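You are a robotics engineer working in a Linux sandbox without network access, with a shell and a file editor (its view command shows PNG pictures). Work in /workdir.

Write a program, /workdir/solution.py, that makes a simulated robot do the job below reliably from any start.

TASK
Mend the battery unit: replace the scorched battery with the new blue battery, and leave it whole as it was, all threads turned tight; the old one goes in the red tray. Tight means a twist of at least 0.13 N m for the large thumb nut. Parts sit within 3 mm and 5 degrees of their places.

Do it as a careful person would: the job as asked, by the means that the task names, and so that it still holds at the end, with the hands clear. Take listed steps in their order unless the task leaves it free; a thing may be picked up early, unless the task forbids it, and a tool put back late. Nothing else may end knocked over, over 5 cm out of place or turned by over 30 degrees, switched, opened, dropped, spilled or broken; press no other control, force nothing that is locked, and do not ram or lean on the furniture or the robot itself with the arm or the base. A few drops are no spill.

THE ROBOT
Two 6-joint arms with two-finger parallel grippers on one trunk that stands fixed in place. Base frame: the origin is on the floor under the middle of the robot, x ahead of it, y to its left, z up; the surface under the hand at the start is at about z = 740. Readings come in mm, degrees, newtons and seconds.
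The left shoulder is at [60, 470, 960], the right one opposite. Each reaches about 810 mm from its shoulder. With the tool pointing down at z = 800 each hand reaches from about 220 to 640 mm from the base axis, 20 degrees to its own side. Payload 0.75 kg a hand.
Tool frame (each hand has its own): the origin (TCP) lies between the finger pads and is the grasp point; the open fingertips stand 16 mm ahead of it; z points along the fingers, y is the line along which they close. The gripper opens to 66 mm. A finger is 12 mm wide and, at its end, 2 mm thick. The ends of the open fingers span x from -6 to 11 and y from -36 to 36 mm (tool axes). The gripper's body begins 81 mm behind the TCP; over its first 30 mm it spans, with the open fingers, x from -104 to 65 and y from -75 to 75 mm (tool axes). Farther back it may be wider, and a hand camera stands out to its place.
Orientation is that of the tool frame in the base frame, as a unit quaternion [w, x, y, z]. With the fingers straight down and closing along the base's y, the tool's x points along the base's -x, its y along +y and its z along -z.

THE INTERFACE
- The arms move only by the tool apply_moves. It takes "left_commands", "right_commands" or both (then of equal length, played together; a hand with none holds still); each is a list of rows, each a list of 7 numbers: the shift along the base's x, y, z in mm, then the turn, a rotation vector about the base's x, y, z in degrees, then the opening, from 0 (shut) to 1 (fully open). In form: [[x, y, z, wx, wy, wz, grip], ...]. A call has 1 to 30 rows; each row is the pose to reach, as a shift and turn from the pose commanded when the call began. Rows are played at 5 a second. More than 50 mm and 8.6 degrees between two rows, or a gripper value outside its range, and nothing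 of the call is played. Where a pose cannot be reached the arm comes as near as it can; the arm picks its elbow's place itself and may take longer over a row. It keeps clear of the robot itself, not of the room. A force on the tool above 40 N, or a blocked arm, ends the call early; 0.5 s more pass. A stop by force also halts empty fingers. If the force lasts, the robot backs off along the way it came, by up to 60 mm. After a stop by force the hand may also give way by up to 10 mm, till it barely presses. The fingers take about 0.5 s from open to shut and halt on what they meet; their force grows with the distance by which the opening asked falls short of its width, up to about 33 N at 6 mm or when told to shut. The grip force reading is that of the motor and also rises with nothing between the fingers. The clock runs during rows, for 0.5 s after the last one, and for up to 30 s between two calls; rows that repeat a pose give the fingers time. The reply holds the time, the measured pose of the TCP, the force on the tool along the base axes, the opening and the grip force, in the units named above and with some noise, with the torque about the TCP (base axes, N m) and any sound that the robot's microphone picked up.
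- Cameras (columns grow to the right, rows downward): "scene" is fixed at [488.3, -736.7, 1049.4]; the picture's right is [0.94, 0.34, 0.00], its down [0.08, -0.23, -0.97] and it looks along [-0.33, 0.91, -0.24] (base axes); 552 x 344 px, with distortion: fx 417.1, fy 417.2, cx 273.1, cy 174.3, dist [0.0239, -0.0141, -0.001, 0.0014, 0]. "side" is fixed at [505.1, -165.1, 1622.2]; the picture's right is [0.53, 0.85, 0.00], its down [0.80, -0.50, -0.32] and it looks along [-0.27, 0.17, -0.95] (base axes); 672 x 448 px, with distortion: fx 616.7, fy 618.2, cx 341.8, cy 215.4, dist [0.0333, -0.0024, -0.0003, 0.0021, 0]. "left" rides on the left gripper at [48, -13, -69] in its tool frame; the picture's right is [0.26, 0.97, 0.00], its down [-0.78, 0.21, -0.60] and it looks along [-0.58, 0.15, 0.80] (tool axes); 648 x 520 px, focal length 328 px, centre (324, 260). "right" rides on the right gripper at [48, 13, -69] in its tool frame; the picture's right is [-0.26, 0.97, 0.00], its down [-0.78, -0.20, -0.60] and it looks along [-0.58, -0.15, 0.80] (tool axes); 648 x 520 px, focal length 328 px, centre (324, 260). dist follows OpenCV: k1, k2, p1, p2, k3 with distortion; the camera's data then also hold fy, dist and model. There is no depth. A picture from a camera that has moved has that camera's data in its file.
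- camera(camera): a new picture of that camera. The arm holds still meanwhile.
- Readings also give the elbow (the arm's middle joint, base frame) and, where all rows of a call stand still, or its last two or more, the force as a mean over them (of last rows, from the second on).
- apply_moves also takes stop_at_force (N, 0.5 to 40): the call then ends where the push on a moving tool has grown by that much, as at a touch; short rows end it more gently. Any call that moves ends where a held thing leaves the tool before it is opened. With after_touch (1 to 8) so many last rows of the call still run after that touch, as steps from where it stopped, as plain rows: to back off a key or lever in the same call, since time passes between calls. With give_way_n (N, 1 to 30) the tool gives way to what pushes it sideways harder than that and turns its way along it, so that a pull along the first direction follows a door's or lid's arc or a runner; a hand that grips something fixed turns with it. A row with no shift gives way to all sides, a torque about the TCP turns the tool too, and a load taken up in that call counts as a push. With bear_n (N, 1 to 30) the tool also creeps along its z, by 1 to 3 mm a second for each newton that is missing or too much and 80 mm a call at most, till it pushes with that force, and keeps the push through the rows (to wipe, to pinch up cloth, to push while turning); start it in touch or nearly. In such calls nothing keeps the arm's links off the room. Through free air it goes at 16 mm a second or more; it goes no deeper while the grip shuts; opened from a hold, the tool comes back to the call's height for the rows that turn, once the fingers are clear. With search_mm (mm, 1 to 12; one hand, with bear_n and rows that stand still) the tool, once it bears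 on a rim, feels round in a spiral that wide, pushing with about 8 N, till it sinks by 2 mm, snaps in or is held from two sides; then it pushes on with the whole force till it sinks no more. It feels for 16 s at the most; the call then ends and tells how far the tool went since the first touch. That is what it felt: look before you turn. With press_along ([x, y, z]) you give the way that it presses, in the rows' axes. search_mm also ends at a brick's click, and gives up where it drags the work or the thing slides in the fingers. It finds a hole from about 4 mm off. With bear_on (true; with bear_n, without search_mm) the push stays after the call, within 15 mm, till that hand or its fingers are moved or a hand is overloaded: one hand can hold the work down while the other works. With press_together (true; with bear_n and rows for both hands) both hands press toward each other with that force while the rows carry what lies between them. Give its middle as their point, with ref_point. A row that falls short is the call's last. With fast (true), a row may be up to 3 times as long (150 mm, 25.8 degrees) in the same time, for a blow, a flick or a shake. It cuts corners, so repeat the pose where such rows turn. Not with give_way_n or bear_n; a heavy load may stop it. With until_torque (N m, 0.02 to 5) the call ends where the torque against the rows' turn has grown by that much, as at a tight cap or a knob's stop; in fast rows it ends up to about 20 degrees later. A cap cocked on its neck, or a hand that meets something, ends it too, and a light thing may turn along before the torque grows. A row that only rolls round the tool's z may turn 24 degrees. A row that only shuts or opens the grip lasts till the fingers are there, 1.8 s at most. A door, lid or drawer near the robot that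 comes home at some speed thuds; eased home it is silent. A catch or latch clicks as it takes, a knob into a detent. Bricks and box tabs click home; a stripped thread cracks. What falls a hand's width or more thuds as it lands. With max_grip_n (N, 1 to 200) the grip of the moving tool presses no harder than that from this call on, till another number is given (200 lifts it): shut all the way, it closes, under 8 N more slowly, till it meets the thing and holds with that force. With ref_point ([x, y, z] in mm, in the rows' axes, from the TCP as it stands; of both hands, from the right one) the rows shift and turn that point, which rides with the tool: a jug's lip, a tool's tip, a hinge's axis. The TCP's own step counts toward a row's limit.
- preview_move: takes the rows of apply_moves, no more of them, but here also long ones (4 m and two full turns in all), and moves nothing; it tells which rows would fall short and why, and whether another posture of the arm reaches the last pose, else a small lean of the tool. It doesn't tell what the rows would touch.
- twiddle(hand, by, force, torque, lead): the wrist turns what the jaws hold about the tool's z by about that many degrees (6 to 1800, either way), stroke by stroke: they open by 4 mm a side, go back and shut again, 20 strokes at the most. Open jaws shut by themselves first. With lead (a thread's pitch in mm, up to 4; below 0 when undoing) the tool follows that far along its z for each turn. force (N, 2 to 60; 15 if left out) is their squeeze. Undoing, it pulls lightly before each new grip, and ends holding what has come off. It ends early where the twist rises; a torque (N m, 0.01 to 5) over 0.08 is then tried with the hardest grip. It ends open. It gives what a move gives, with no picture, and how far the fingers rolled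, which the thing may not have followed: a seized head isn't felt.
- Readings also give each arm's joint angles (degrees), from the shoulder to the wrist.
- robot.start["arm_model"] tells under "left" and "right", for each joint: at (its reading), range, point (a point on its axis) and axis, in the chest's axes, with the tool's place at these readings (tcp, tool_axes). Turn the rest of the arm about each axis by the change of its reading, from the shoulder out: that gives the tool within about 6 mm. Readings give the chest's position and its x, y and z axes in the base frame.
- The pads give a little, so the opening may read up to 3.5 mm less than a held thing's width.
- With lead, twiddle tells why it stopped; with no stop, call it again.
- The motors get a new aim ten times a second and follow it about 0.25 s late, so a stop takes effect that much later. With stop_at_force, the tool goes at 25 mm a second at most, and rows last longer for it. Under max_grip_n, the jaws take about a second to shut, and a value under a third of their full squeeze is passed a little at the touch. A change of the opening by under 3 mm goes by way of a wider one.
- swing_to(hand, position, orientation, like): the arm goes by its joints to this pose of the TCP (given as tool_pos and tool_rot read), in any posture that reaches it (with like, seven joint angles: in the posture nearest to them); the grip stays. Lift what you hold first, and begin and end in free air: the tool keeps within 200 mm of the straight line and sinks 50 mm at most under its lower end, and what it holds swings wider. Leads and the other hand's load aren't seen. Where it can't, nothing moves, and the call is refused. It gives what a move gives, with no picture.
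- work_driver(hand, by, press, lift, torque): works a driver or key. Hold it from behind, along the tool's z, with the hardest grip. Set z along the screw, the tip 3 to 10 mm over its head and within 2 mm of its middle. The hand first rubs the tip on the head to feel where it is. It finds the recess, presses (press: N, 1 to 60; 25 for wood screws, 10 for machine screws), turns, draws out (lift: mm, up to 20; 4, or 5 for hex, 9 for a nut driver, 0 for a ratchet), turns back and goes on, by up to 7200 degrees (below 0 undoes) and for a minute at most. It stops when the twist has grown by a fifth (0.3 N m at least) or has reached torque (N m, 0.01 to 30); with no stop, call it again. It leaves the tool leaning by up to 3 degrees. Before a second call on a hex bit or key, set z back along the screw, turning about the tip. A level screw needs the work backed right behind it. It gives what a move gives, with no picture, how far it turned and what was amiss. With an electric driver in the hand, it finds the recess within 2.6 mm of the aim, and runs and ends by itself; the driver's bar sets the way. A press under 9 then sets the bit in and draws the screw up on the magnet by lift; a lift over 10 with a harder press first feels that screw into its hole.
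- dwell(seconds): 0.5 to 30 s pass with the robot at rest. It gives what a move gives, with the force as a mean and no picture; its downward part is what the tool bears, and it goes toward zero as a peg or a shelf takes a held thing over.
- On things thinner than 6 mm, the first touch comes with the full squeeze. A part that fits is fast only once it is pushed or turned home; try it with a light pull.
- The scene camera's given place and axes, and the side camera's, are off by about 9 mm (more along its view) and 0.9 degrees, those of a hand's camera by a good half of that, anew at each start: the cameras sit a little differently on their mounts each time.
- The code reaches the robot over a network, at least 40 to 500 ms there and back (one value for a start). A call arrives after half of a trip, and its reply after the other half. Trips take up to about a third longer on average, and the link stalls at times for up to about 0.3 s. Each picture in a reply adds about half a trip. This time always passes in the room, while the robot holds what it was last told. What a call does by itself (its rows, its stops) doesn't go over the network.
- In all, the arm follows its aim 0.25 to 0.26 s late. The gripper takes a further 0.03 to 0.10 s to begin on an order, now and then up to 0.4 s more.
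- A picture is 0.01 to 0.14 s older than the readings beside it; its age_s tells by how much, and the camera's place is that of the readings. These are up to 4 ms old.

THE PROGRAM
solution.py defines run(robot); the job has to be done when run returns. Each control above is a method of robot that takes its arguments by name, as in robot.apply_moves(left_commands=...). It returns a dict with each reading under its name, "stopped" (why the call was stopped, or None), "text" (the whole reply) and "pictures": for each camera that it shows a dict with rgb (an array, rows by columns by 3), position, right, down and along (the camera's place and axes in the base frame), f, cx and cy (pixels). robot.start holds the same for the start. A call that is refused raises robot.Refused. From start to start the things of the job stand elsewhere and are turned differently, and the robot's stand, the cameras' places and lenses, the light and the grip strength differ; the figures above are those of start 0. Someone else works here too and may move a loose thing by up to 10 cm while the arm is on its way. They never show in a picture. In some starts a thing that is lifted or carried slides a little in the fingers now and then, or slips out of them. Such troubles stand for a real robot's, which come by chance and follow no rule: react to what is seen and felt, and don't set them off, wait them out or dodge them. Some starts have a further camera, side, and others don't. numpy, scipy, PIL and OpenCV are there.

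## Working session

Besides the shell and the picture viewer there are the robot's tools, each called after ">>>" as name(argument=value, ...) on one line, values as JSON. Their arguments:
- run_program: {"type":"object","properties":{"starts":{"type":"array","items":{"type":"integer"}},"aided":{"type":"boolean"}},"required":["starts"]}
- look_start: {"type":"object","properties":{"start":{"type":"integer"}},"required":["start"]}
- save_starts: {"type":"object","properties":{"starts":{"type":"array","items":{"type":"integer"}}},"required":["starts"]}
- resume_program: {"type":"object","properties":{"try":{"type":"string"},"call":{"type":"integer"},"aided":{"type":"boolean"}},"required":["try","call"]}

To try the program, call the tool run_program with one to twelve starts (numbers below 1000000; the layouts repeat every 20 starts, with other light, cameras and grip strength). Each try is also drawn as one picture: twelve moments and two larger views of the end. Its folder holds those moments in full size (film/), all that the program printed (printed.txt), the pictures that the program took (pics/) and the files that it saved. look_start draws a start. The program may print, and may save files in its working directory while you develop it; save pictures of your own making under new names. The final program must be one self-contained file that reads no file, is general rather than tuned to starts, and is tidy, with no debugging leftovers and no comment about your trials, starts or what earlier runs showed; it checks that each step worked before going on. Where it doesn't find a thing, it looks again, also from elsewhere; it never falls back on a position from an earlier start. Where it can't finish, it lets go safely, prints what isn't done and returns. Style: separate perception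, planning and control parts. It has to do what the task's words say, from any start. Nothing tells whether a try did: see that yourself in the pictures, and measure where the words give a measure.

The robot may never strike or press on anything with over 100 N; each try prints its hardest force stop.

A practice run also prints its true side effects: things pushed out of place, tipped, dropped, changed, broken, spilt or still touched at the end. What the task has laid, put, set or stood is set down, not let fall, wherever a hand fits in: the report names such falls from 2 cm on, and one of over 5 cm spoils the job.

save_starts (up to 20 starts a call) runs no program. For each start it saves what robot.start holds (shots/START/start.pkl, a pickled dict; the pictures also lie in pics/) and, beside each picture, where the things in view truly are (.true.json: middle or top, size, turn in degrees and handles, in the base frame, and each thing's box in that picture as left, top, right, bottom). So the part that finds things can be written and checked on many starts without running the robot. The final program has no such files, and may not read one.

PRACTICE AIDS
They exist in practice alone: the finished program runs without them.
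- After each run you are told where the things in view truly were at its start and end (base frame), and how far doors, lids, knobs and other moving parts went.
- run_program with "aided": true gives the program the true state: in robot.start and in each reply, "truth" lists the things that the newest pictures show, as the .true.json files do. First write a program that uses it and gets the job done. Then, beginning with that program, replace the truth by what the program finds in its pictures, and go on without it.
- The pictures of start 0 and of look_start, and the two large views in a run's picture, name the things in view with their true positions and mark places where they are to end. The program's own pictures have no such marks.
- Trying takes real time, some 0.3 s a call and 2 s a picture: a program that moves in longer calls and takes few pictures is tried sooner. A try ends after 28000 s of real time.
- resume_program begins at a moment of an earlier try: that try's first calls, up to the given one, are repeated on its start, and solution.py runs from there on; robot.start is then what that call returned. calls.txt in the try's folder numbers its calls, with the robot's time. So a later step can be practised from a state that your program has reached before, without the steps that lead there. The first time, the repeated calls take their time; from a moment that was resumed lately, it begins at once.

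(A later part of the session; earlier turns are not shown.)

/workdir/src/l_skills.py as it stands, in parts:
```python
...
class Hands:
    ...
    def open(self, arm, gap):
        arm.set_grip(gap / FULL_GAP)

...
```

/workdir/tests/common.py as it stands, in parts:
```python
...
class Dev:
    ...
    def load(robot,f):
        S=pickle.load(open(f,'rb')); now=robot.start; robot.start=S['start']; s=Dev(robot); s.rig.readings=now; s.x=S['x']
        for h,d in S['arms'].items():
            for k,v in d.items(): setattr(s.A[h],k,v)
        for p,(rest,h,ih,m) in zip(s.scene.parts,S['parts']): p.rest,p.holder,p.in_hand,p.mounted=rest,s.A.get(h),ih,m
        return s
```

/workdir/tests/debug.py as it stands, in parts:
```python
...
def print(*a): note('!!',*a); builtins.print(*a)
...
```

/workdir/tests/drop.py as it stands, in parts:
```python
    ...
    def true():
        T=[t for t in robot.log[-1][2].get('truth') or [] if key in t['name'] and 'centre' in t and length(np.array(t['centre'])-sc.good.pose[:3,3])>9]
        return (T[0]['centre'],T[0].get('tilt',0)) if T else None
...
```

View /workdir/runs/048_start22/film.png

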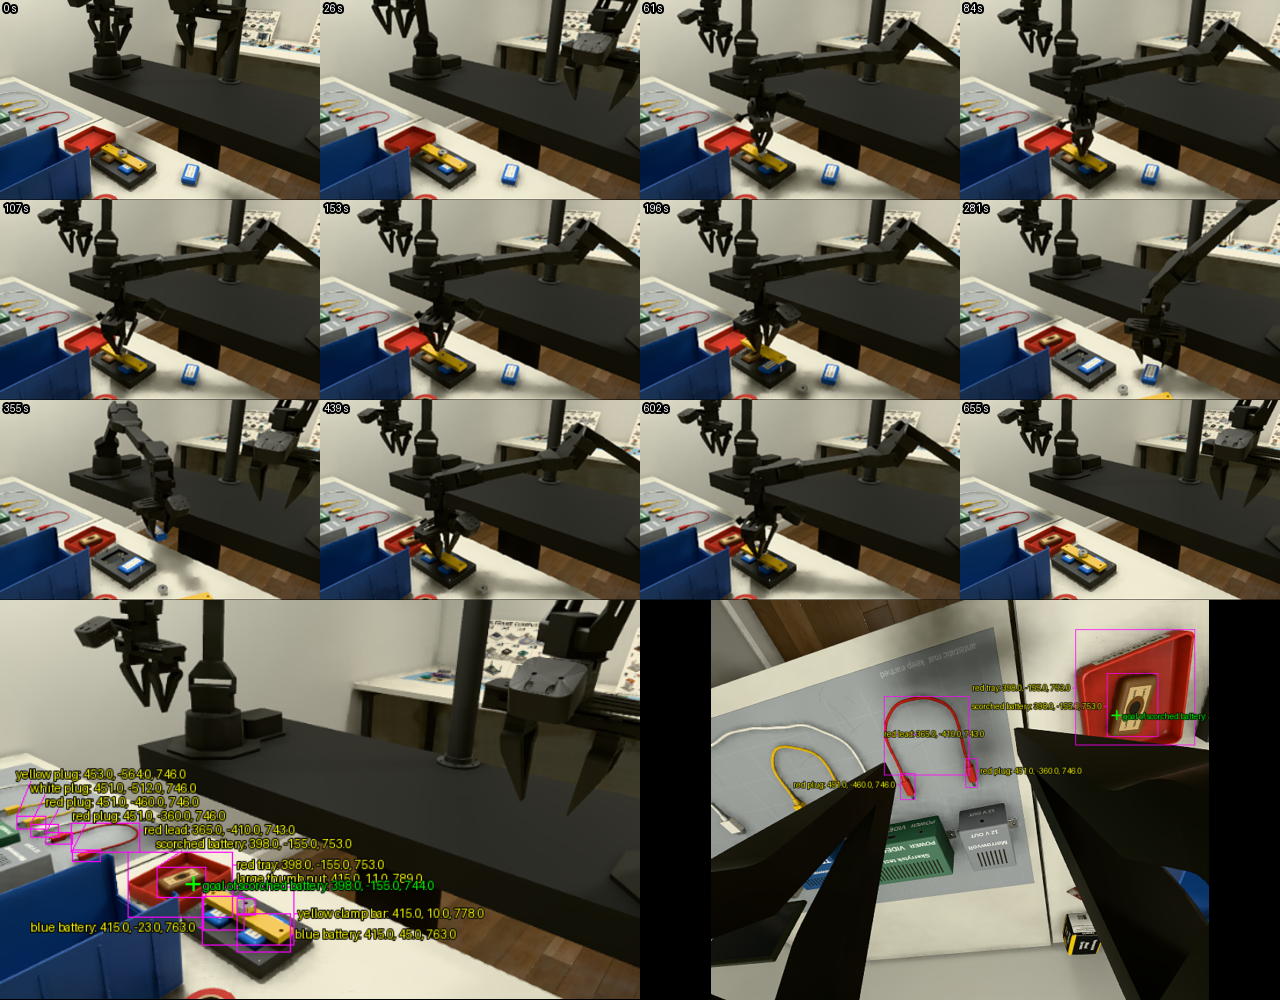

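```bash
cd /workdir && grep -n "look\|==" runs/048_start22/notes.txt | sed -n 10,50p; cat tools/crop.py
```

```text
57:look left thumb nut call 82
63:look left thumb nut call 84
68:look left thumb nut call 90
72:== take off the clamp bar call 90 t 176.80
73:look left case call 92
75:look left case call 94
80:look left clamp bar call 100
85:look left clamp bar call 103
89:look left clamp bar call 109
92:== lay the scorched battery in the tray call 109 t 216.20
94:look right case call 114
96:look right case call 116
99:look right scorched battery call 122
103:look right red tray call 124
108:look right scorched battery call 130
111:== put in the new battery call 130 t 259.10
113:look left new battery call 136
116:look left new battery call 138
120:look left new battery call 143
125:look left new battery call 145
129:look left new battery call 151
133:look right new battery call 155
155:== put in the new battery call 155 t 319.20
157:look right new battery call 158
160:look right new battery call 160
164:look right new battery call 165
168:look right case call 169
171:look right case call 173
177:look right case call 179
181:== put on the clamp bar call 179 t 380.20
183:look left clamp bar call 184
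186:look left clamp bar call 186
190:look left clamp bar call 191
194:look left case call 194
197:look left case call 199
204:look left case call 210
208:== put on the thumb nut call 210 t 443.00
210:look left thumb nut call 212
214:look left thumb nut call 214
219:look left thumb nut call 219
224:look left case call 221
"""crop.py run name call...: crops about the true place of a thing (by the stated camera)"""
from dev import *
L,P=load_run('../runs/'+sys.argv[1]); name=sys.argv[2]; ims=[]
want=list(map(int,sys.argv[3:]))
for i,c,p,l,t in P:
    if want and i not in want: continue
    T=[x for x in t or [] if name in x['name'] and 'centre' in x]
    if not T: continue
    d=np.array(T[0]['centre'])-p['position']; z=d@p['along']; u=p['f']*(d@p['right'])/z+p['cx']; v=p['f']*(d@p['down'])/z+p['cy']
    r=int(p['f']*(max(T[0]['size'])*0.7+22)/z); im=cv2.copyMakeBorder(cv2.imread(p['file']),300,300,300,300,0)
    if not(0<u<648 and 0<v<520): continue
    cr=cv2.resize(im[int(v)+300-r:int(v)+300+r,int(u)+300-r:int(u)+300+r],(300,300),interpolation=cv2.INTER_CUBIC)
    cv2.putText(cr,'%d z%d t%d'%(i,z,T[0].get('tilt',0)),(5,20),0,0.6,(0,160,0),2); ims.append(cr)
mont(ims[:20],'../view/a.jpg',5,1)
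```

```bash
cd /workdir && python3 -c "
import cv2,numpy as np
ims=[cv2.imread('runs/048_start22/pics/%s.png'%n) for n in ('114_right','160_right','169_right','184_left')]
ims.append(cv2.imread('runs/048_start22/pics/179_right.png')); ims.append(cv2.imread('runs/048_start22/pics/158_right.png'))
cv2.imwrite('view/a.jpg',np.vstack([np.hstack(ims[:3]),np.hstack(ims[3:])]),[1,92])"; python3 -c "
import json,glob
f=sorted(glob.glob('/workdir/shots/*/pics/*side.true.json'))[:1] or sorted(glob.glob('/workdir/shots/*/*.true.json'))[:1]
print(f)
for t in json.load(open(f[0])) if isinstance(json.load(open(f[0])),list) else json.load(open(f[0])).get('things',[]):
    if 'batt' in t['name'] or 'nut' in t['name'] or 'bar' in t['name'] : print(t)
"
```

```text
['/workdir/shots/0/pics/000_side.true.json']
{'name': 'blue battery', 'centre': [415.0, 44.0, 763.0], 'size': [37.0, 68.0, 19.0], 'yaw': -90.0, 'tilt': 0, 'foot_top_z': [754.0, 773.0], 'box': [414, 265, 461, 317]}
{'name': 'blue battery', 'centre': [423.0, 148.0, 749.0], 'size': [37.0, 68.0, 19.0], 'yaw': -24.0, 'tilt': 0, 'foot_top_z': [740.0, 759.0], 'box': [473, 246, 524, 276]}
{'name': 'yellow clamp bar', 'centre': [415.0, 10.0, 778.0], 'size': [148.0, 28.0, 10.0], 'yaw': -90.0, 'tilt': 0, 'foot_top_z': [773.0, 783.0], 'box': [368, 265, 469, 339]}
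{'name': 'large thumb nut', 'centre': [415.0, 10.0, 789.0], 'size': [24.0, 24.0, 12.0], 'yaw': -90.0, 'tilt': 0, 'foot_top_z': [783.0, 795.0], 'box': [410, 290, 430, 309]}
{'name': 'scorched battery', 'centre': [415.0, -24.0, 763.0], 'size': [37.0, 68.0, 19.0], 'yaw': -90.0, 'tilt': 0, 'foot_top_z': [754.0, 773.0], 'box': [374, 290, 420, 343]}
{'name': 'battery unit case', 'centre': [415.0, 10.0, 765.0], 'size': [152.0, 100.0, 50.0], 'yaw': -90.0, 'tilt': 0, 'foot_top_z': [740.0, 790.0], 'box': [353, 247, 483, 365]}[ WARN:0@0.010] global loadsave.cpp:275 findDecoder imread_('runs/048_start22/pics/114_right.png'): can't open/read file: check file path/integrity
[ WARN:0@0.010] global loadsave.cpp:275 findDecoder imread_('runs/048_start22/pics/160_right.png'): can't open/read file: check file path/integrity
[ WARN:0@0.010] global loadsave.cpp:275 findDecoder imread_('runs/048_start22/pics/169_right.png'): can't open/read file: check file path/integrity
[ WARN:0@0.010] global loadsave.cpp:275 findDecoder imread_('runs/048_start22/pics/184_left.png'): can't open/read file: check file path/integrity
[ WARN:0@0.010] global loadsave.cpp:275 findDecoder imread_('runs/048_start22/pics/179_right.png'): can't open/read file: check file path/integrity
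[ WARN:0@0.010] global loadsave.cpp:275 findDecoder imread_('runs/048_start22/pics/158_right.png'): can't open/read file: check file path/integrity
Traceback (most recent call last):
  File "<string>", line 5, in <module>
    cv2.imwrite('view/a.jpg',np.vstack([np.hstack(ims[:3]),np.hstack(ims[3:])]),[1,92])
    ~~~~~~~~~~~^^^^^^^^^^^^^^^^^^^^^^^^^^^^^^^^^^^^^^^^^^^^^^^^^^^^^^^^^^^^^^^^^^^^^^^^
cv2.error: OpenCV(4.12.0) :-1: error: (-5:Bad argument) in function 'imwrite'
> Overload resolution failed:
>  - img data type = object is not supported
>  - Expected Ptr<cv::UMat> for argument 'img'
```

View /workdir/view/a.jpg

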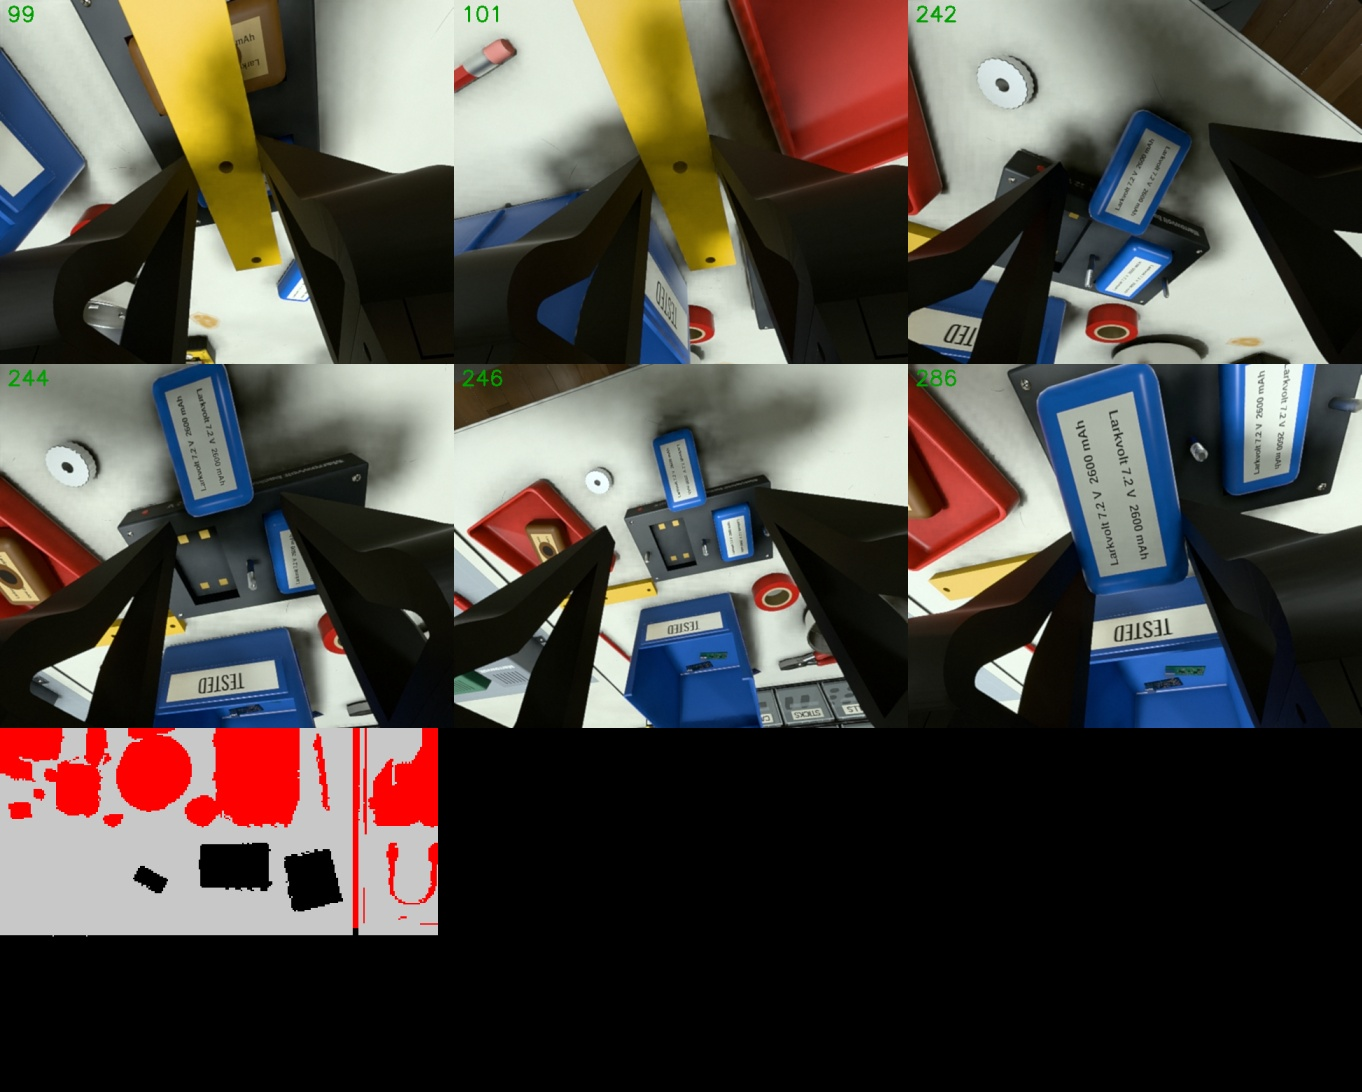

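```bash
cd /workdir && cp -r src /tmp/src_048 && cat src/f_scene.py
```

```text
# ======================================================================================
# Perception: where the parts are
# ======================================================================================

class Sight:
    """A picture of a hand's camera, with where the hand was."""

    def __init__(self, view, arm):
        self.view, self.arm = view, arm
        self.joints, self.place, self.finger_solids = arm.joints, arm.place, finger_solids(arm.gap)

    @property
    def tool(self):
        return self.arm.true_pose(self.joints, self.place)

    @property
    def camera(self):
        return self.tool @ self.arm.mount

    @property
    def fingers(self):
        tool = self.tool
        return [solid.placed(tool) for solid in self.finger_solids]

    def level(self, seen, z):
        """The level pose at height z that lies on the same line of sight as the seen one."""
        eye = self.camera[:3, 3]
        return level_pose(*(eye + (seen[:3, 3] - eye) * (z - eye[2]) / (seen[2, 3] - eye[2])), yaw_of(seen))

    def shows_well(self, place):
        """Whether a place lies close by, well inside the picture, and is seen aslant."""
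        way, local = place - self.camera[:3, 3], carry(inverse(self.camera), place)
        return length(way) < 190 and length(way[:2]) > 0.25 * length(way) and self.view.contains(self.view.project(local), 50)

    def plan(self, grid, names, solids):
        """The named colours at a grid of points, from -1 (not at all) to 1; 0 where hidden."""
        camera = self.camera
        local = carry(inverse(camera), grid)
        pixels = self.view.project(local)
        seen = self.view.contains(pixels, 1) & (local[..., 2] > 20)
        for solid in self.fingers + solids:
            seen[seen] = ~solid.hides(camera[:3, 3], grid[seen], margin=1.5)
        return {name: (2 * self.view.sample(pixels, self.view.colours[name]) - 1) * seen for name in names}


class Registration:
    """A Kalman filter for how far the arms' readings are off, and for where the case stands.

    An arm's error is an offset of each joint, a shift of its foot, and a passing rest at the tool
    that changes with the posture.  The filter's last three numbers are the case's x, y and yaw."""

    LASTING = (1.5, 0.6, 0.7, 3.5, 2.0, 3.0, 4.0, 3.0, 2.0)
    PASSING = (0.8, 0.8, 0.7, 0.4, 0.5, 0.25)

    def __init__(self, arms):
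        self.columns = {arm: np.arange(15 * k, 15 * k + 15) for k, arm in enumerate(arms)}
        self.covariance = np.diag(np.square(np.r_[np.tile(self.LASTING + self.PASSING, len(arms)), 0, 0, 0]))
        self.looked_from = {arm: arm.tool for arm in arms}
        for arm in arms:    # the joints' offsets largely cancel in the tool's place
            effect = self._tool_effect(arm, arm.joints)[:3]
            gain = self.covariance @ effect.T @ np.linalg.inv(self.doubt(effect) + 5.0 ** 2 * np.eye(3))
            self.covariance -= gain @ effect @ self.covariance

    def _tool_effect(self, arm, joints):
        effect = np.zeros((6, len(self.covariance)))
        effect[:, self.columns[arm]] = np.c_[arm.kinematics.forward(joints)[1], np.eye(6)[:, :3], np.eye(6)]
        return effect

    def effect(self, sight, pivot, case=None):
        """The step that the pivot seems to make for each of the filter's numbers; it may ride on the case."""
        def lever(origin):
            result = np.eye(6)
            result[:3, 3:] = np.radians(np.cross(np.eye(3), pivot[:3, 3] - origin[:3, 3])).T
            return np.kron(np.eye(2), pivot[:3, :3].T) @ result

        effect = -lever(sight.tool) @ self._tool_effect(sight.arm, sight.joints)
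        if case is not None:
            effect[:, -3:] = lever(case)[:, (0, 1, 5)]
        return effect

    def doubt(self, effect):
        return effect @ self.covariance @ effect.T

    def learn(self, effect, doubt, fit):
        """Correct the arms by a fit; returns the correction of the case."""
        gain = self.covariance @ effect.T @ np.linalg.inv(doubt)
        self.covariance = (self.covariance + self.covariance.T) / 2 + gain @ (fit.spread - doubt) @ gain.T
        change = gain @ fit.step
        for arm, columns in self.columns.items():
            arm.error = arm.error + change[columns]
        return np.r_[change[-3:-1], 0, 0, 0, change[-1]]

    def follow(self, arm):
        """Let the passing error fade by the way that the arm has gone since it last looked."""
        way, self.looked_from[arm] = motion(self.looked_from[arm], arm.tool), arm.tool
        keep = np.exp(-0.03 - (length(way[:3]) + length(way[3:])) / 150)
        passing = self.columns[arm][-6:]
        self.covariance[passing] *= keep
        self.covariance[:, passing] *= keep
        self.covariance[passing, passing] += (1 - keep ** 2) * np.square(self.PASSING)
        arm.error = arm.error * np.r_[np.ones(9), np.full(6, keep)]

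    def loosen_case(self, shift, yaw):
        self.covariance[-3:, -3:] += np.diag(np.square([shift, shift, yaw]))


Match = namedtuple("Match", "merit pose lying")


class Scene:
    """The parts, and how they are found and followed in pictures."""

    # How far a part may be from where it is expected: three shifts and three turns.
    FIXED = (0.2, 0.2, 0.2, 0.15, 0.15, 0.1)
    NEAR = (4, 4, 0.4, 0.4, 0.4, 3)
    FOUND = (12, 12, 10, 3, 3, 8)
    FALLEN = (8, 8, 2, 1, 1, 10)
    LOOSE = (8, 8, 10, 8, 8, 8)
    HELD = (3, 3, 3, 3, 3, 3)

    def __init__(self, arms):
        self.registration = Registration(arms)
        self.case, self.bar, self.nut, self.tray = case_part(), bar_part(), nut_part(), tray_part()
        self.good = battery_part("good battery", "blue")
        self.old = battery_part("scorched battery", "brown")
        self.new = battery_part("new battery", "blue")
        self.parts = [self.case, self.tray, self.good, self.old, self.new, self.bar, self.nut]
        self.case.rest, self.case.mounted = level_pose(0, 0, BENCH), True
        for part in (self.good, self.old, self.bar, self.nut):
            part.rest, part.mounted = self.seat(part), True

    def seat(self, part):
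        """Where the part belongs.  The case's y points from the scorched battery to the good one."""
        middle = POCKET_FLOOR + BATTERY_HALF[2]
        bar = middle + BATTERY_HALF[2] + BAR_HALF[2]
        places = {self.good: (0, POCKET_Y, middle), self.old: (0, -POCKET_Y, middle),
                  self.new: (0, -POCKET_Y, middle), self.bar: (0, 0, bar),
                  self.nut: (0, 0, bar + BAR_HALF[2] + NUT_HALF_HEIGHT)}
        return self.case.pose @ pose(places[part])

    def off_seat(self, part, p):
        """How far the pose p lies from the part's seat; end for end makes no difference."""
        between = inverse(self.seat(part)) @ p
        return between[:3, 3], tilt_of(between), 0.0 if part is self.nut else wrap(yaw_of(between), 180)

    def seated(self, part, p):
        shift, tilt, yaw = self.off_seat(part, p)
        return np.abs(shift).max() < 2.5 and tilt < 3 and abs(yaw) < 3

    def in_tray(self, part):
        return (self.tray.pose is not None and part.known and not (part.holder or part.perched)
                and outside(self.tray.pose, part.pose[:3, 3], TRAY_HALF) < -BATTERY_HALF[1])

    def held(self, arm):
        return next((part for part in self.parts if part.holder is arm), None)

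    def tops(self, points, margin=0.0, skip=None):
        """How high above the bench the resting parts reach within the margin of each point."""
        tops = np.zeros(points.shape[:-1])
        for part in self.parts:
            if part.known and part.holder is None and part is not skip:
                slant = np.abs(part.rest[2, :2]) @ part.half[:2]
                for block in part.blocks:
                    near = outside(part.rest @ pose((*block.centre, 0)), points, block.half) < margin
                    tops = np.maximum(tops, near * (part.rest[2, 3] + block.top + slant - BENCH))
        return tops

    def _placed(self, part, p):
        """The poses of the part and of all that is mounted on it, were it at p."""
        if part is not self.case:
            return {part: p}
        shift = p @ inverse(part.pose)
        return {member: shift @ member.pose for member in self.parts if member.mounted}

    def _outline(self, sight, placed):
        """What the camera sees of the placed parts.  The nut rides up and down, so it tells nothing of the case."""
        eye = sight.camera[:3, 3]
        poses = {**{part: part.pose for part in self.parts if part.known}, **placed}
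        solids = {part: part.solid.placed(p) for part, p in poses.items()}
        return Outline.joined(
            in_sight(part.outline(carry(inverse(p), eye)).placed(p), eye,
                     sight.fingers + [solid for other, solid in solids.items() if other is not part])
            for part, p in placed.items() if part is not self.nut or self.case not in placed)

    def _match(self, sight, part, guess, leeway, learn=False):
        """Lay the part's outline on the picture near the guess; None where it doesn't fit there.
        With learn, what the leeway doesn't account for is put down to the arm and to the case."""
        pivot = guess @ pose((0, 0, DECK)) if part is self.case else guess
        if part is self.nut and part.holder is sight.arm:    # too small to tell its distance and slant well
            leeway = (*leeway[:2], 2.0, 0.3, 0.3, 0.01)
        effect = self.registration.effect(sight, pivot, self.case.pose if part.mounted else None)
        own = np.diag(np.square(leeway))
        doubt = own if part.holder else own + self.registration.doubt(effect)
        fit = best_fit(sight.view, sight.camera, lambda shift: self._outline(sight, self._placed(part, shift @ guess)),
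                       pivot, doubt)
        note('    fit', part.name, part.lying, round(fit.support, 2), fit.points, fit.step, np.sqrt(np.diag(fit.spread))[:3], fit.surprise)  #dbg
        support, points = (0.45, 20) if part is self.nut else (0.65, 80 if part is self.case and not learn else 28)
        vague = max(fit.spread[0, 0], fit.spread[1, 1]) > (5.0 if part in (self.case, self.tray) else 2.5) ** 2
        if fit.support < support or fit.points < points or fit.surprise > 5.5 or vague:
            return None
        if not learn:
            return Match(merit(fit), nudged(pivot, fit.step) @ inverse(pivot) @ guess, part.lying)
        self._put_case(moved(self.case.pose, self.registration.learn(effect, doubt, fit)))
        return Match(merit(fit), nudged(guess, own @ np.linalg.solve(doubt, fit.step)), part.lying)

    def fit(self, sight, part, guess, leeway, learn=False):
        """The part's pose by its outline near the guess, or None."""
        match = self._match(sight, part, guess, leeway, learn)
        return match.pose if match else None

    def _overlay_nut(self, sight, place, ground, roll, yaw, reach):
        """Match the nut's marks near the line of sight to a place, for one way to lie on a ground so high."""
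        lying, eye, to_camera = 90 * round(roll / 90), sight.camera[:3, 3], inverse(sight.camera)
        rotation = turn((0, 0, yaw)) @ turn(roll * self.nut.hinge)
        z = BENCH + ground + np.abs(turn(roll * self.nut.hinge)[2]) @ (NUT_RIM, 0, NUT_HALF_HEIGHT)
        body = pose(sight.level(pose(place), z)[:3, 3], rotation)
        solids = [part.solid.placed(part.pose) for part in self.parts if part.known and part is not self.nut]
        marks = in_sight(nut_marks(carry(inverse(body), eye)).placed(body), eye, sight.fingers + solids)
        score, way = best_overlay(sight.view, marks.placed(to_camera), carry(to_camera, body[:3, 3]), reach)
        place = sight.level(pose(carry(sight.camera, way)), z)[:3, 3]
        disc = np.array([ring_outline(place, radius, "metal").points for radius in (5.0, 8.5)])
        coloured = sight.view.sample(sight.view.project(carry(to_camera, disc)), sight.view.colours["vivid"]).mean()
        under, beside = self.tops(disc, skip=self.nut), self.tops(place, 15.0, skip=self.nut)
        rests = abs(under.max() - ground) < 2 if roll == lying else under.min() - 2 < ground < beside - 2
        # Marks are found by chance more readily where the collar or the flutes show, and among other parts.
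        score -= 0.18 * (lying != UPRIGHT) + 0.12 * (roll != lying) + 0.15 * (beside > TRAY_WALL + 1)
        return Match(score - 0.5 * coloured - 0.4 * (not rests), pose(place, rotation @ turn(-lying * self.nut.hinge)), lying)

    def _spot_nut(self, sight, guess):
        """The matches for the nut about the guess: the best of all the ways to lie there, if it is good enough."""
        place = guess[:3, 3]
        grounds = np.unique(self.tops(plan_grid(place, (16, 16), 4.0, 0.0), skip=self.nut).round())
        rolls = (25, 50, ON_SIDE, 130, 155) if len(grounds) > 1 else (ON_SIDE,)
        ways = [(UPRIGHT, yaw_of(guess)), (UPSIDE_DOWN, yaw_of(guess))]
        ways += [(roll, yaw) for roll in rolls for yaw in range(0, 360, 20 if roll == ON_SIDE else 45)]
        tried = [(self._overlay_nut(sight, place, ground, roll, yaw, 13.0), ground, roll, yaw)
                 for ground in grounds for roll, yaw in ways]
        best = max((self._overlay_nut(sight, match.pose[:3, 3], ground, roll, yaw + twist, 2.0)
                    for match, ground, roll, yaw in sorted(tried, key=lambda trial: -trial[0].merit)[:4]
                    for twist in ((-10, -5, 0, 5, 10) if roll % 180 else (0,))), key=lambda match: match.merit)
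        note('    nut', best.lying, best.merit, best.pose[:3, 3], tilt_of(best.pose), grounds)  #dbg
        return [best] if best.merit > 0.5 else []

    def _pattern(self, part, yaw, step):
        """The part's bands as masks of a plan view; the lower parts of a group show only in part."""
        grid = plan_grid((0, 0), np.full(2, length(part.half[:2]) + 20), step, 0.0)
        covered, masks = np.zeros(grid.shape[:2], bool), []
        for member, p in reversed(self._placed(part, level_pose(0, 0, 0, yaw)).items()):
            distance = outside(p, grid, member.half, member.rounding)
            for band in member.bands:
                mask = (distance > band.inner) & (distance < band.outer) & ~covered
                if member is part or (band.sign > 0 and band.colour in HUES):
                    masks.append((band.colour, (band.sign * mask / max(mask.sum(), 1)).astype(np.float32)))
            covered |= distance < 1
        return masks

    def _search(self, sight, part, ground):
        """Likely poses of the part, if it lies so high above the bench, the best first."""
        step, half = (1.25, (150, 150)) if part is self.nut else (3.0, (300, 400))
        middle = BENCH + ground + (0 if part is self.case else part.half[2])
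        top = BENCH + DECK + BATTERY_HALF[2] if part is self.case else middle + part.half[2]
        grid = plan_grid(part.pose[:2, 3] if part is self.nut else sight.tool[:2, 3], half, step, top)
        yaws = [0] if part is self.nut else range(0, 360 if part is self.case else 180, 10)
        if part is self.case and part.known:
            yaws = yaw_of(part.pose) + np.arange(-60, 61, 10)
        patterns = [self._pattern(part, yaw, step) for yaw in yaws]
        solids = [other.solid.placed(other.pose) for other in self.parts if other.known and other is not part
                  and (other.holder or (other.mounted and part is not self.case))]
        colours = sight.plan(grid, {name for name, _ in patterns[0]}, solids)
        scores = np.array([np.mean([cv2.filter2D(colours[name], -1, mask, borderType=cv2.BORDER_CONSTANT)
                                    for name, mask in pattern], 0) for pattern in patterns])
        if part is self.nut:
            scores *= np.abs(self.tops(grid, skip=part) - ground) < 5
        found = []
        while scores.max() > 0.3 and len(found) < (5 if part is self.nut else 3):
            k, row, column = np.unravel_index(scores.argmax(), scores.shape)
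            guess = level_pose(*grid[row, column, :2], middle, yaws[k])
            if part is self.nut:    # a ring of edges is a weak sign, so its marks are checked as well
                ways = [(UPRIGHT, 0)] + [(ON_SIDE, yaw) for yaw in range(0, 180, 30) if ground == 0]
                worth = max(self._overlay_nut(sight, guess[:3, 3], ground, *way, 6.0).merit for way in ways)
            found.append((worth if part is self.nut else scores.max(), sight, guess))
            scores *= np.linalg.norm(grid - grid[row, column], axis=2) > 25
        return found

    def _put_case(self, p):
        for member, place in self._placed(self.case, p).items():
            member.put(place, member.mounted)

    def track(self, sight, part):
        """Follow a resting part that lies about where it is believed to; tells whether it does."""
        if part is self.nut:
            return part.known and self._take_best(sight, part, self._spot_nut(sight, part.pose))
        leeway = self.FIXED if part is self.case else self.LOOSE if part.perched else self.NEAR
        seen = self.fit(sight, part, part.pose, leeway, learn=not part.perched) if part.known else None
        if seen is not None and part is not self.case:
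            part.rest = seen if part.perched else level_pose(*seen[:2, 3], part.rest[2, 3], yaw_of(seen))
        return seen is not None

    def watch_case(self, sight):
        """Follow the case; where it should be in the picture and isn't, search for it."""
        place = sight.view.project(carry(inverse(sight.camera), self.case.pose[:3, 3]))
        if not self.track(sight, self.case) and sight.view.contains(place, 40):
            self.locate([sight], self.case)

    def case_rise(self, sight):
        """How high above the bench the picture shows the case."""
        seen = self.fit(sight, self.case, self.case.pose, self.LOOSE)
        note('case rise', seen is not None and seen[2, 3] - BENCH)  #dbg
        return 0.0 if seen is None else seen[2, 3] - BENCH

    def hints(self, sights, part, fallen):
        """Where the pictures seem to show the part, the best first; a fallen one may lie on the unit."""
        part.lying, grounds = UPRIGHT, [0.0]
        if fallen:
            steps = (DECK, DECK + BATTERY_HALF[2], DECK + BATTERY_HALF[2] + 2 * BAR_HALF[2])
            grounds += steps if part is self.nut else steps[:1]
        found = [hit for sight in sights for ground in grounds for hit in self._search(sight, part, ground)]
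        return [(sight, guess) for _, sight, guess in sorted(found, key=lambda hit: -hit[0])
                if part is not self.new or length(guess[:2, 3] - self.good.pose[:2, 3]) > 15][:7]

    def locate(self, sights, part):
        """Search whole pictures for a part that stands upright on the bench."""
        for sight, guess in [(sights[-1], part.pose)] * part.known + self.hints(sights, part, fallen=False):
            note('   candidate', part.name, guess[:3, 3], yaw_of(guess))  #dbg
            seen = self.fit(sight, part, guess, self.FOUND)
            if seen is not None and self._take(sight, part, seen):
                return True
        return False

    def _ways_to_lie(self, sight, part, guess):
        """The matches for all the ways in which the part may lie about the guess."""
        ground = self.tops(guess[:3, 3], 5.0, skip=part)
        aslant = self.tops(guess[:3, 3], length(part.half[:2]), skip=part) > TRAY_WALL + 1
        for part.lying, yaw in part.ways:
            starts = [sight.level(guess, BENCH + ground + part.half[2]) @ level_pose(0, 0, 0, yaw)]
            if aslant and part.lying != ON_SIDE:
                leaning = sight.level(guess, BENCH + max(ground, DECK / 2) + part.half[2])
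                starts += [leaning @ pose(rotation=turn(lean * axis)) for axis in np.eye(3)[:2]
                           for lean in np.array([-1, 1]) * min(np.degrees(DECK / 2 / (part.half[1::-1] @ axis[:2])), 35)]
            yield from filter(None, (self._match(sight, part, start, self.LOOSE if aslant else self.FALLEN)
                                     for start in starts))

    def identify(self, sight, part, expected):
        """Find a part that may have fallen, and tell how it lies, in a picture from close by."""
        guesses = []
        for guess in [expected] + [guess for _, guess in self.hints([sight], part, fallen=True)]:
            if sight.shows_well(guess[:3, 3]) and all(length(guess[:2, 3] - other[:2, 3]) > 10 for other in guesses):
                guesses.append(guess)
        return self._take_best(sight, part, [match for guess in guesses[:4] for match in (
            self._spot_nut(sight, guess) if part is self.nut else self._ways_to_lie(sight, part, guess))])

    def _take_best(self, sight, part, matches):
        note('   identify', part.name, [(m.lying, round(m.merit, 2), m.pose[:3, 3].round().tolist()) for m in sorted(matches, key=lambda m: -m.merit)[:4]])  #dbg
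        for match in sorted(matches, key=lambda match: -match.merit):
            part.lying = match.lying
            if self._take(sight, part, match.pose):
                return True
        return False

    def _take(self, sight, part, seen):
        """Accept a pose that a search has found, unless the part cannot lie there."""
        if part is self.case:
            self._put_case(sight.level(seen, BENCH))
            self.registration.loosen_case(40, 15)
            return self.track(sight, part)
        if part is self.new and length(seen[:3, 3] - self.good.pose[:3, 3]) < 15:
            return False
        footprint = carry(seen, plan_grid((0, 0), part.half, 2.0, 0.0))
        ground = self.tops(footprint, 4.0, skip=part).max() * (part is not self.tray)
        floor = min(ground, self.tops(seen[:3, 3], skip=part), TRAY_WALL)
        height = seen[2, 3] - part.half[2] - BENCH
        if not -25 < height < ground + 25:
            return False
        fits = part is not self.tray and part.lying == UPRIGHT
        shift = self.off_seat(part, seen)[0] if fits else None
        if fits and part is self.nut and self.bar.mounted and length(shift[:2]) < NUT_RADIUS / 2:
            part.put(raised(self.seat(part), np.clip(shift[2], 0, THREAD_LENGTH)), mounted=True)
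        elif fits and self.seated(part, seen):
            part.put(self.seat(part), mounted=True)
        elif ground > TRAY_WALL + 1 and (height > floor + 5 or tilt_of(seen) > 8):
            part.put(seen, perched=True)
        else:
            part.put(sight.level(seen, BENCH + floor + part.half[2]))
        return True

    def find(self, sight, part):
        if self.track(sight, part):
            return True
        if part in (self.case, self.tray):
            return self.locate([sight], part)
        return self.identify(sight, part, part.pose)

    def track_held(self, sight):
        """See how the held part sits in the fingers."""
        part = self.held(sight.arm)
        if part is self.nut and part.lying != UPRIGHT:
            return
        for leeway in (self.HELD, self.LOOSE):
            seen = self.fit(sight, part, part.pose, leeway)
            if seen is not None:
                if part is self.nut:
                    note('    nut z', (seen - part.pose)[2, 3])  #dbg
                    seen[:3, 3] = sight.level(seen, part.pose[2, 3])[:3, 3]
                part.in_hand = inverse(sight.tool) @ seen
                break
        part.sits_well = seen is not None and tilt_of(part.in_hand) < 12

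    def measure_nut(self, sight):
        """How high the nut stands above its seat on the stud, or None if it isn't on the stud."""
        seen = self.fit(sight, self.nut, self.nut.pose, (0.3, 0.3, 1.5, 0.3, 0.3, 0.01))
        if seen is None:
            return None
        rise = self.off_seat(self.nut, seen)[0][2]
        self.nut.rest = raised(self.seat(self.nut), rise)
        return rise


def large_patches(mask, cells):
    labels, sizes = cv2.connectedComponentsWithStats(mask.astype(np.uint8))[1:3]
    return mask & (sizes[labels, cv2.CC_STAT_AREA] >= cells)


class BenchMap:
    """Which places on the bench have been seen bare."""

    STEP = 4.0

    def __init__(self, scene):
        self.scene = scene
        self.grid = plan_grid((420, 0), (280, 520), self.STEP, BENCH)
        self.bare = np.zeros(self.grid.shape[:2], bool)
        self.clutter = ~self.bare
        self.front = 0.0    # the x of its front edge

    def _colours(self, sight, *names):
        return sight.plan(self.grid, names, [part.solid.placed(part.pose) for part in self.scene.parts if part.known])

    def draw(self, sights):
        """Judge each place by the picture that shows it most from above."""
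        bare = np.array([self._colours(sight, "bare")["bare"] for sight in sights])
        slant = np.array([np.linalg.norm(self.grid - sight.camera[:3, 3], axis=2) for sight in sights])
        bare = np.take_along_axis(bare, np.where(bare == 0, np.inf, slant).argmin(0)[None], 0)[0] > 0
        self.bare = large_patches(~large_patches(~bare, 4), 1000)

    def mark_clutter(self):
        """Clutter is whatever lies behind the bench's front edge and is no part of the job."""
        front = np.argmax(self.bare.mean(1) > 0.3 * self.bare.mean(1).max())
        self.clutter = ~self.bare & (self.scene.tops(self.grid, 20) == 0)
        self.clutter[:front + 4] = False
        self.front = self.grid[front, 0, 0]

    def recheck(self, sight):
        """Strike out the places near the hand where something coloured lies now."""
        near = np.linalg.norm(self.grid[..., :2] - sight.tool[:2, 3], axis=2) < 130
        coloured = np.maximum(*self._colours(sight, "blue", "red").values()) > 0
        self.bare &= ~(large_patches(coloured, 12) & near)

    def strike_out(self, place):
        """Give up a place where nothing could be set down."""
        self.bare &= np.linalg.norm(self.grid[..., :2] - place[:2], axis=2) > 20

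    def _at(self, field, points):
        cells = np.rint((points[..., :2] - self.grid[0, 0, :2]) / self.STEP).astype(int)
        return field[tuple(np.clip(cells[..., k], 0, field.shape[k] - 1) for k in (0, 1))]

    def room(self, points, skip):
        """The distance from each point to the nearest place that isn't free."""
        free = np.pad((self.bare & (self.scene.tops(self.grid, 2, skip) == 0))[1:-1, 1:-1], 1)
        return self._at(self.STEP * cv2.distanceTransform(free.astype(np.uint8), cv2.DIST_L2, 5), points)

    def headroom(self, points):
        """The distance from each point to the nearest thing that is bulky, and so may be tall."""
        def distance(mask):
            return self.STEP * cv2.distanceTransform(mask.astype(np.uint8), cv2.DIST_L2, 5)

        return self._at(distance(distance(self.clutter) < 40) - 40, points)

    def cluttered(self, points):
        return self._at(cv2.blur(self.clutter.astype(np.float32), (7, 7)), points)
```

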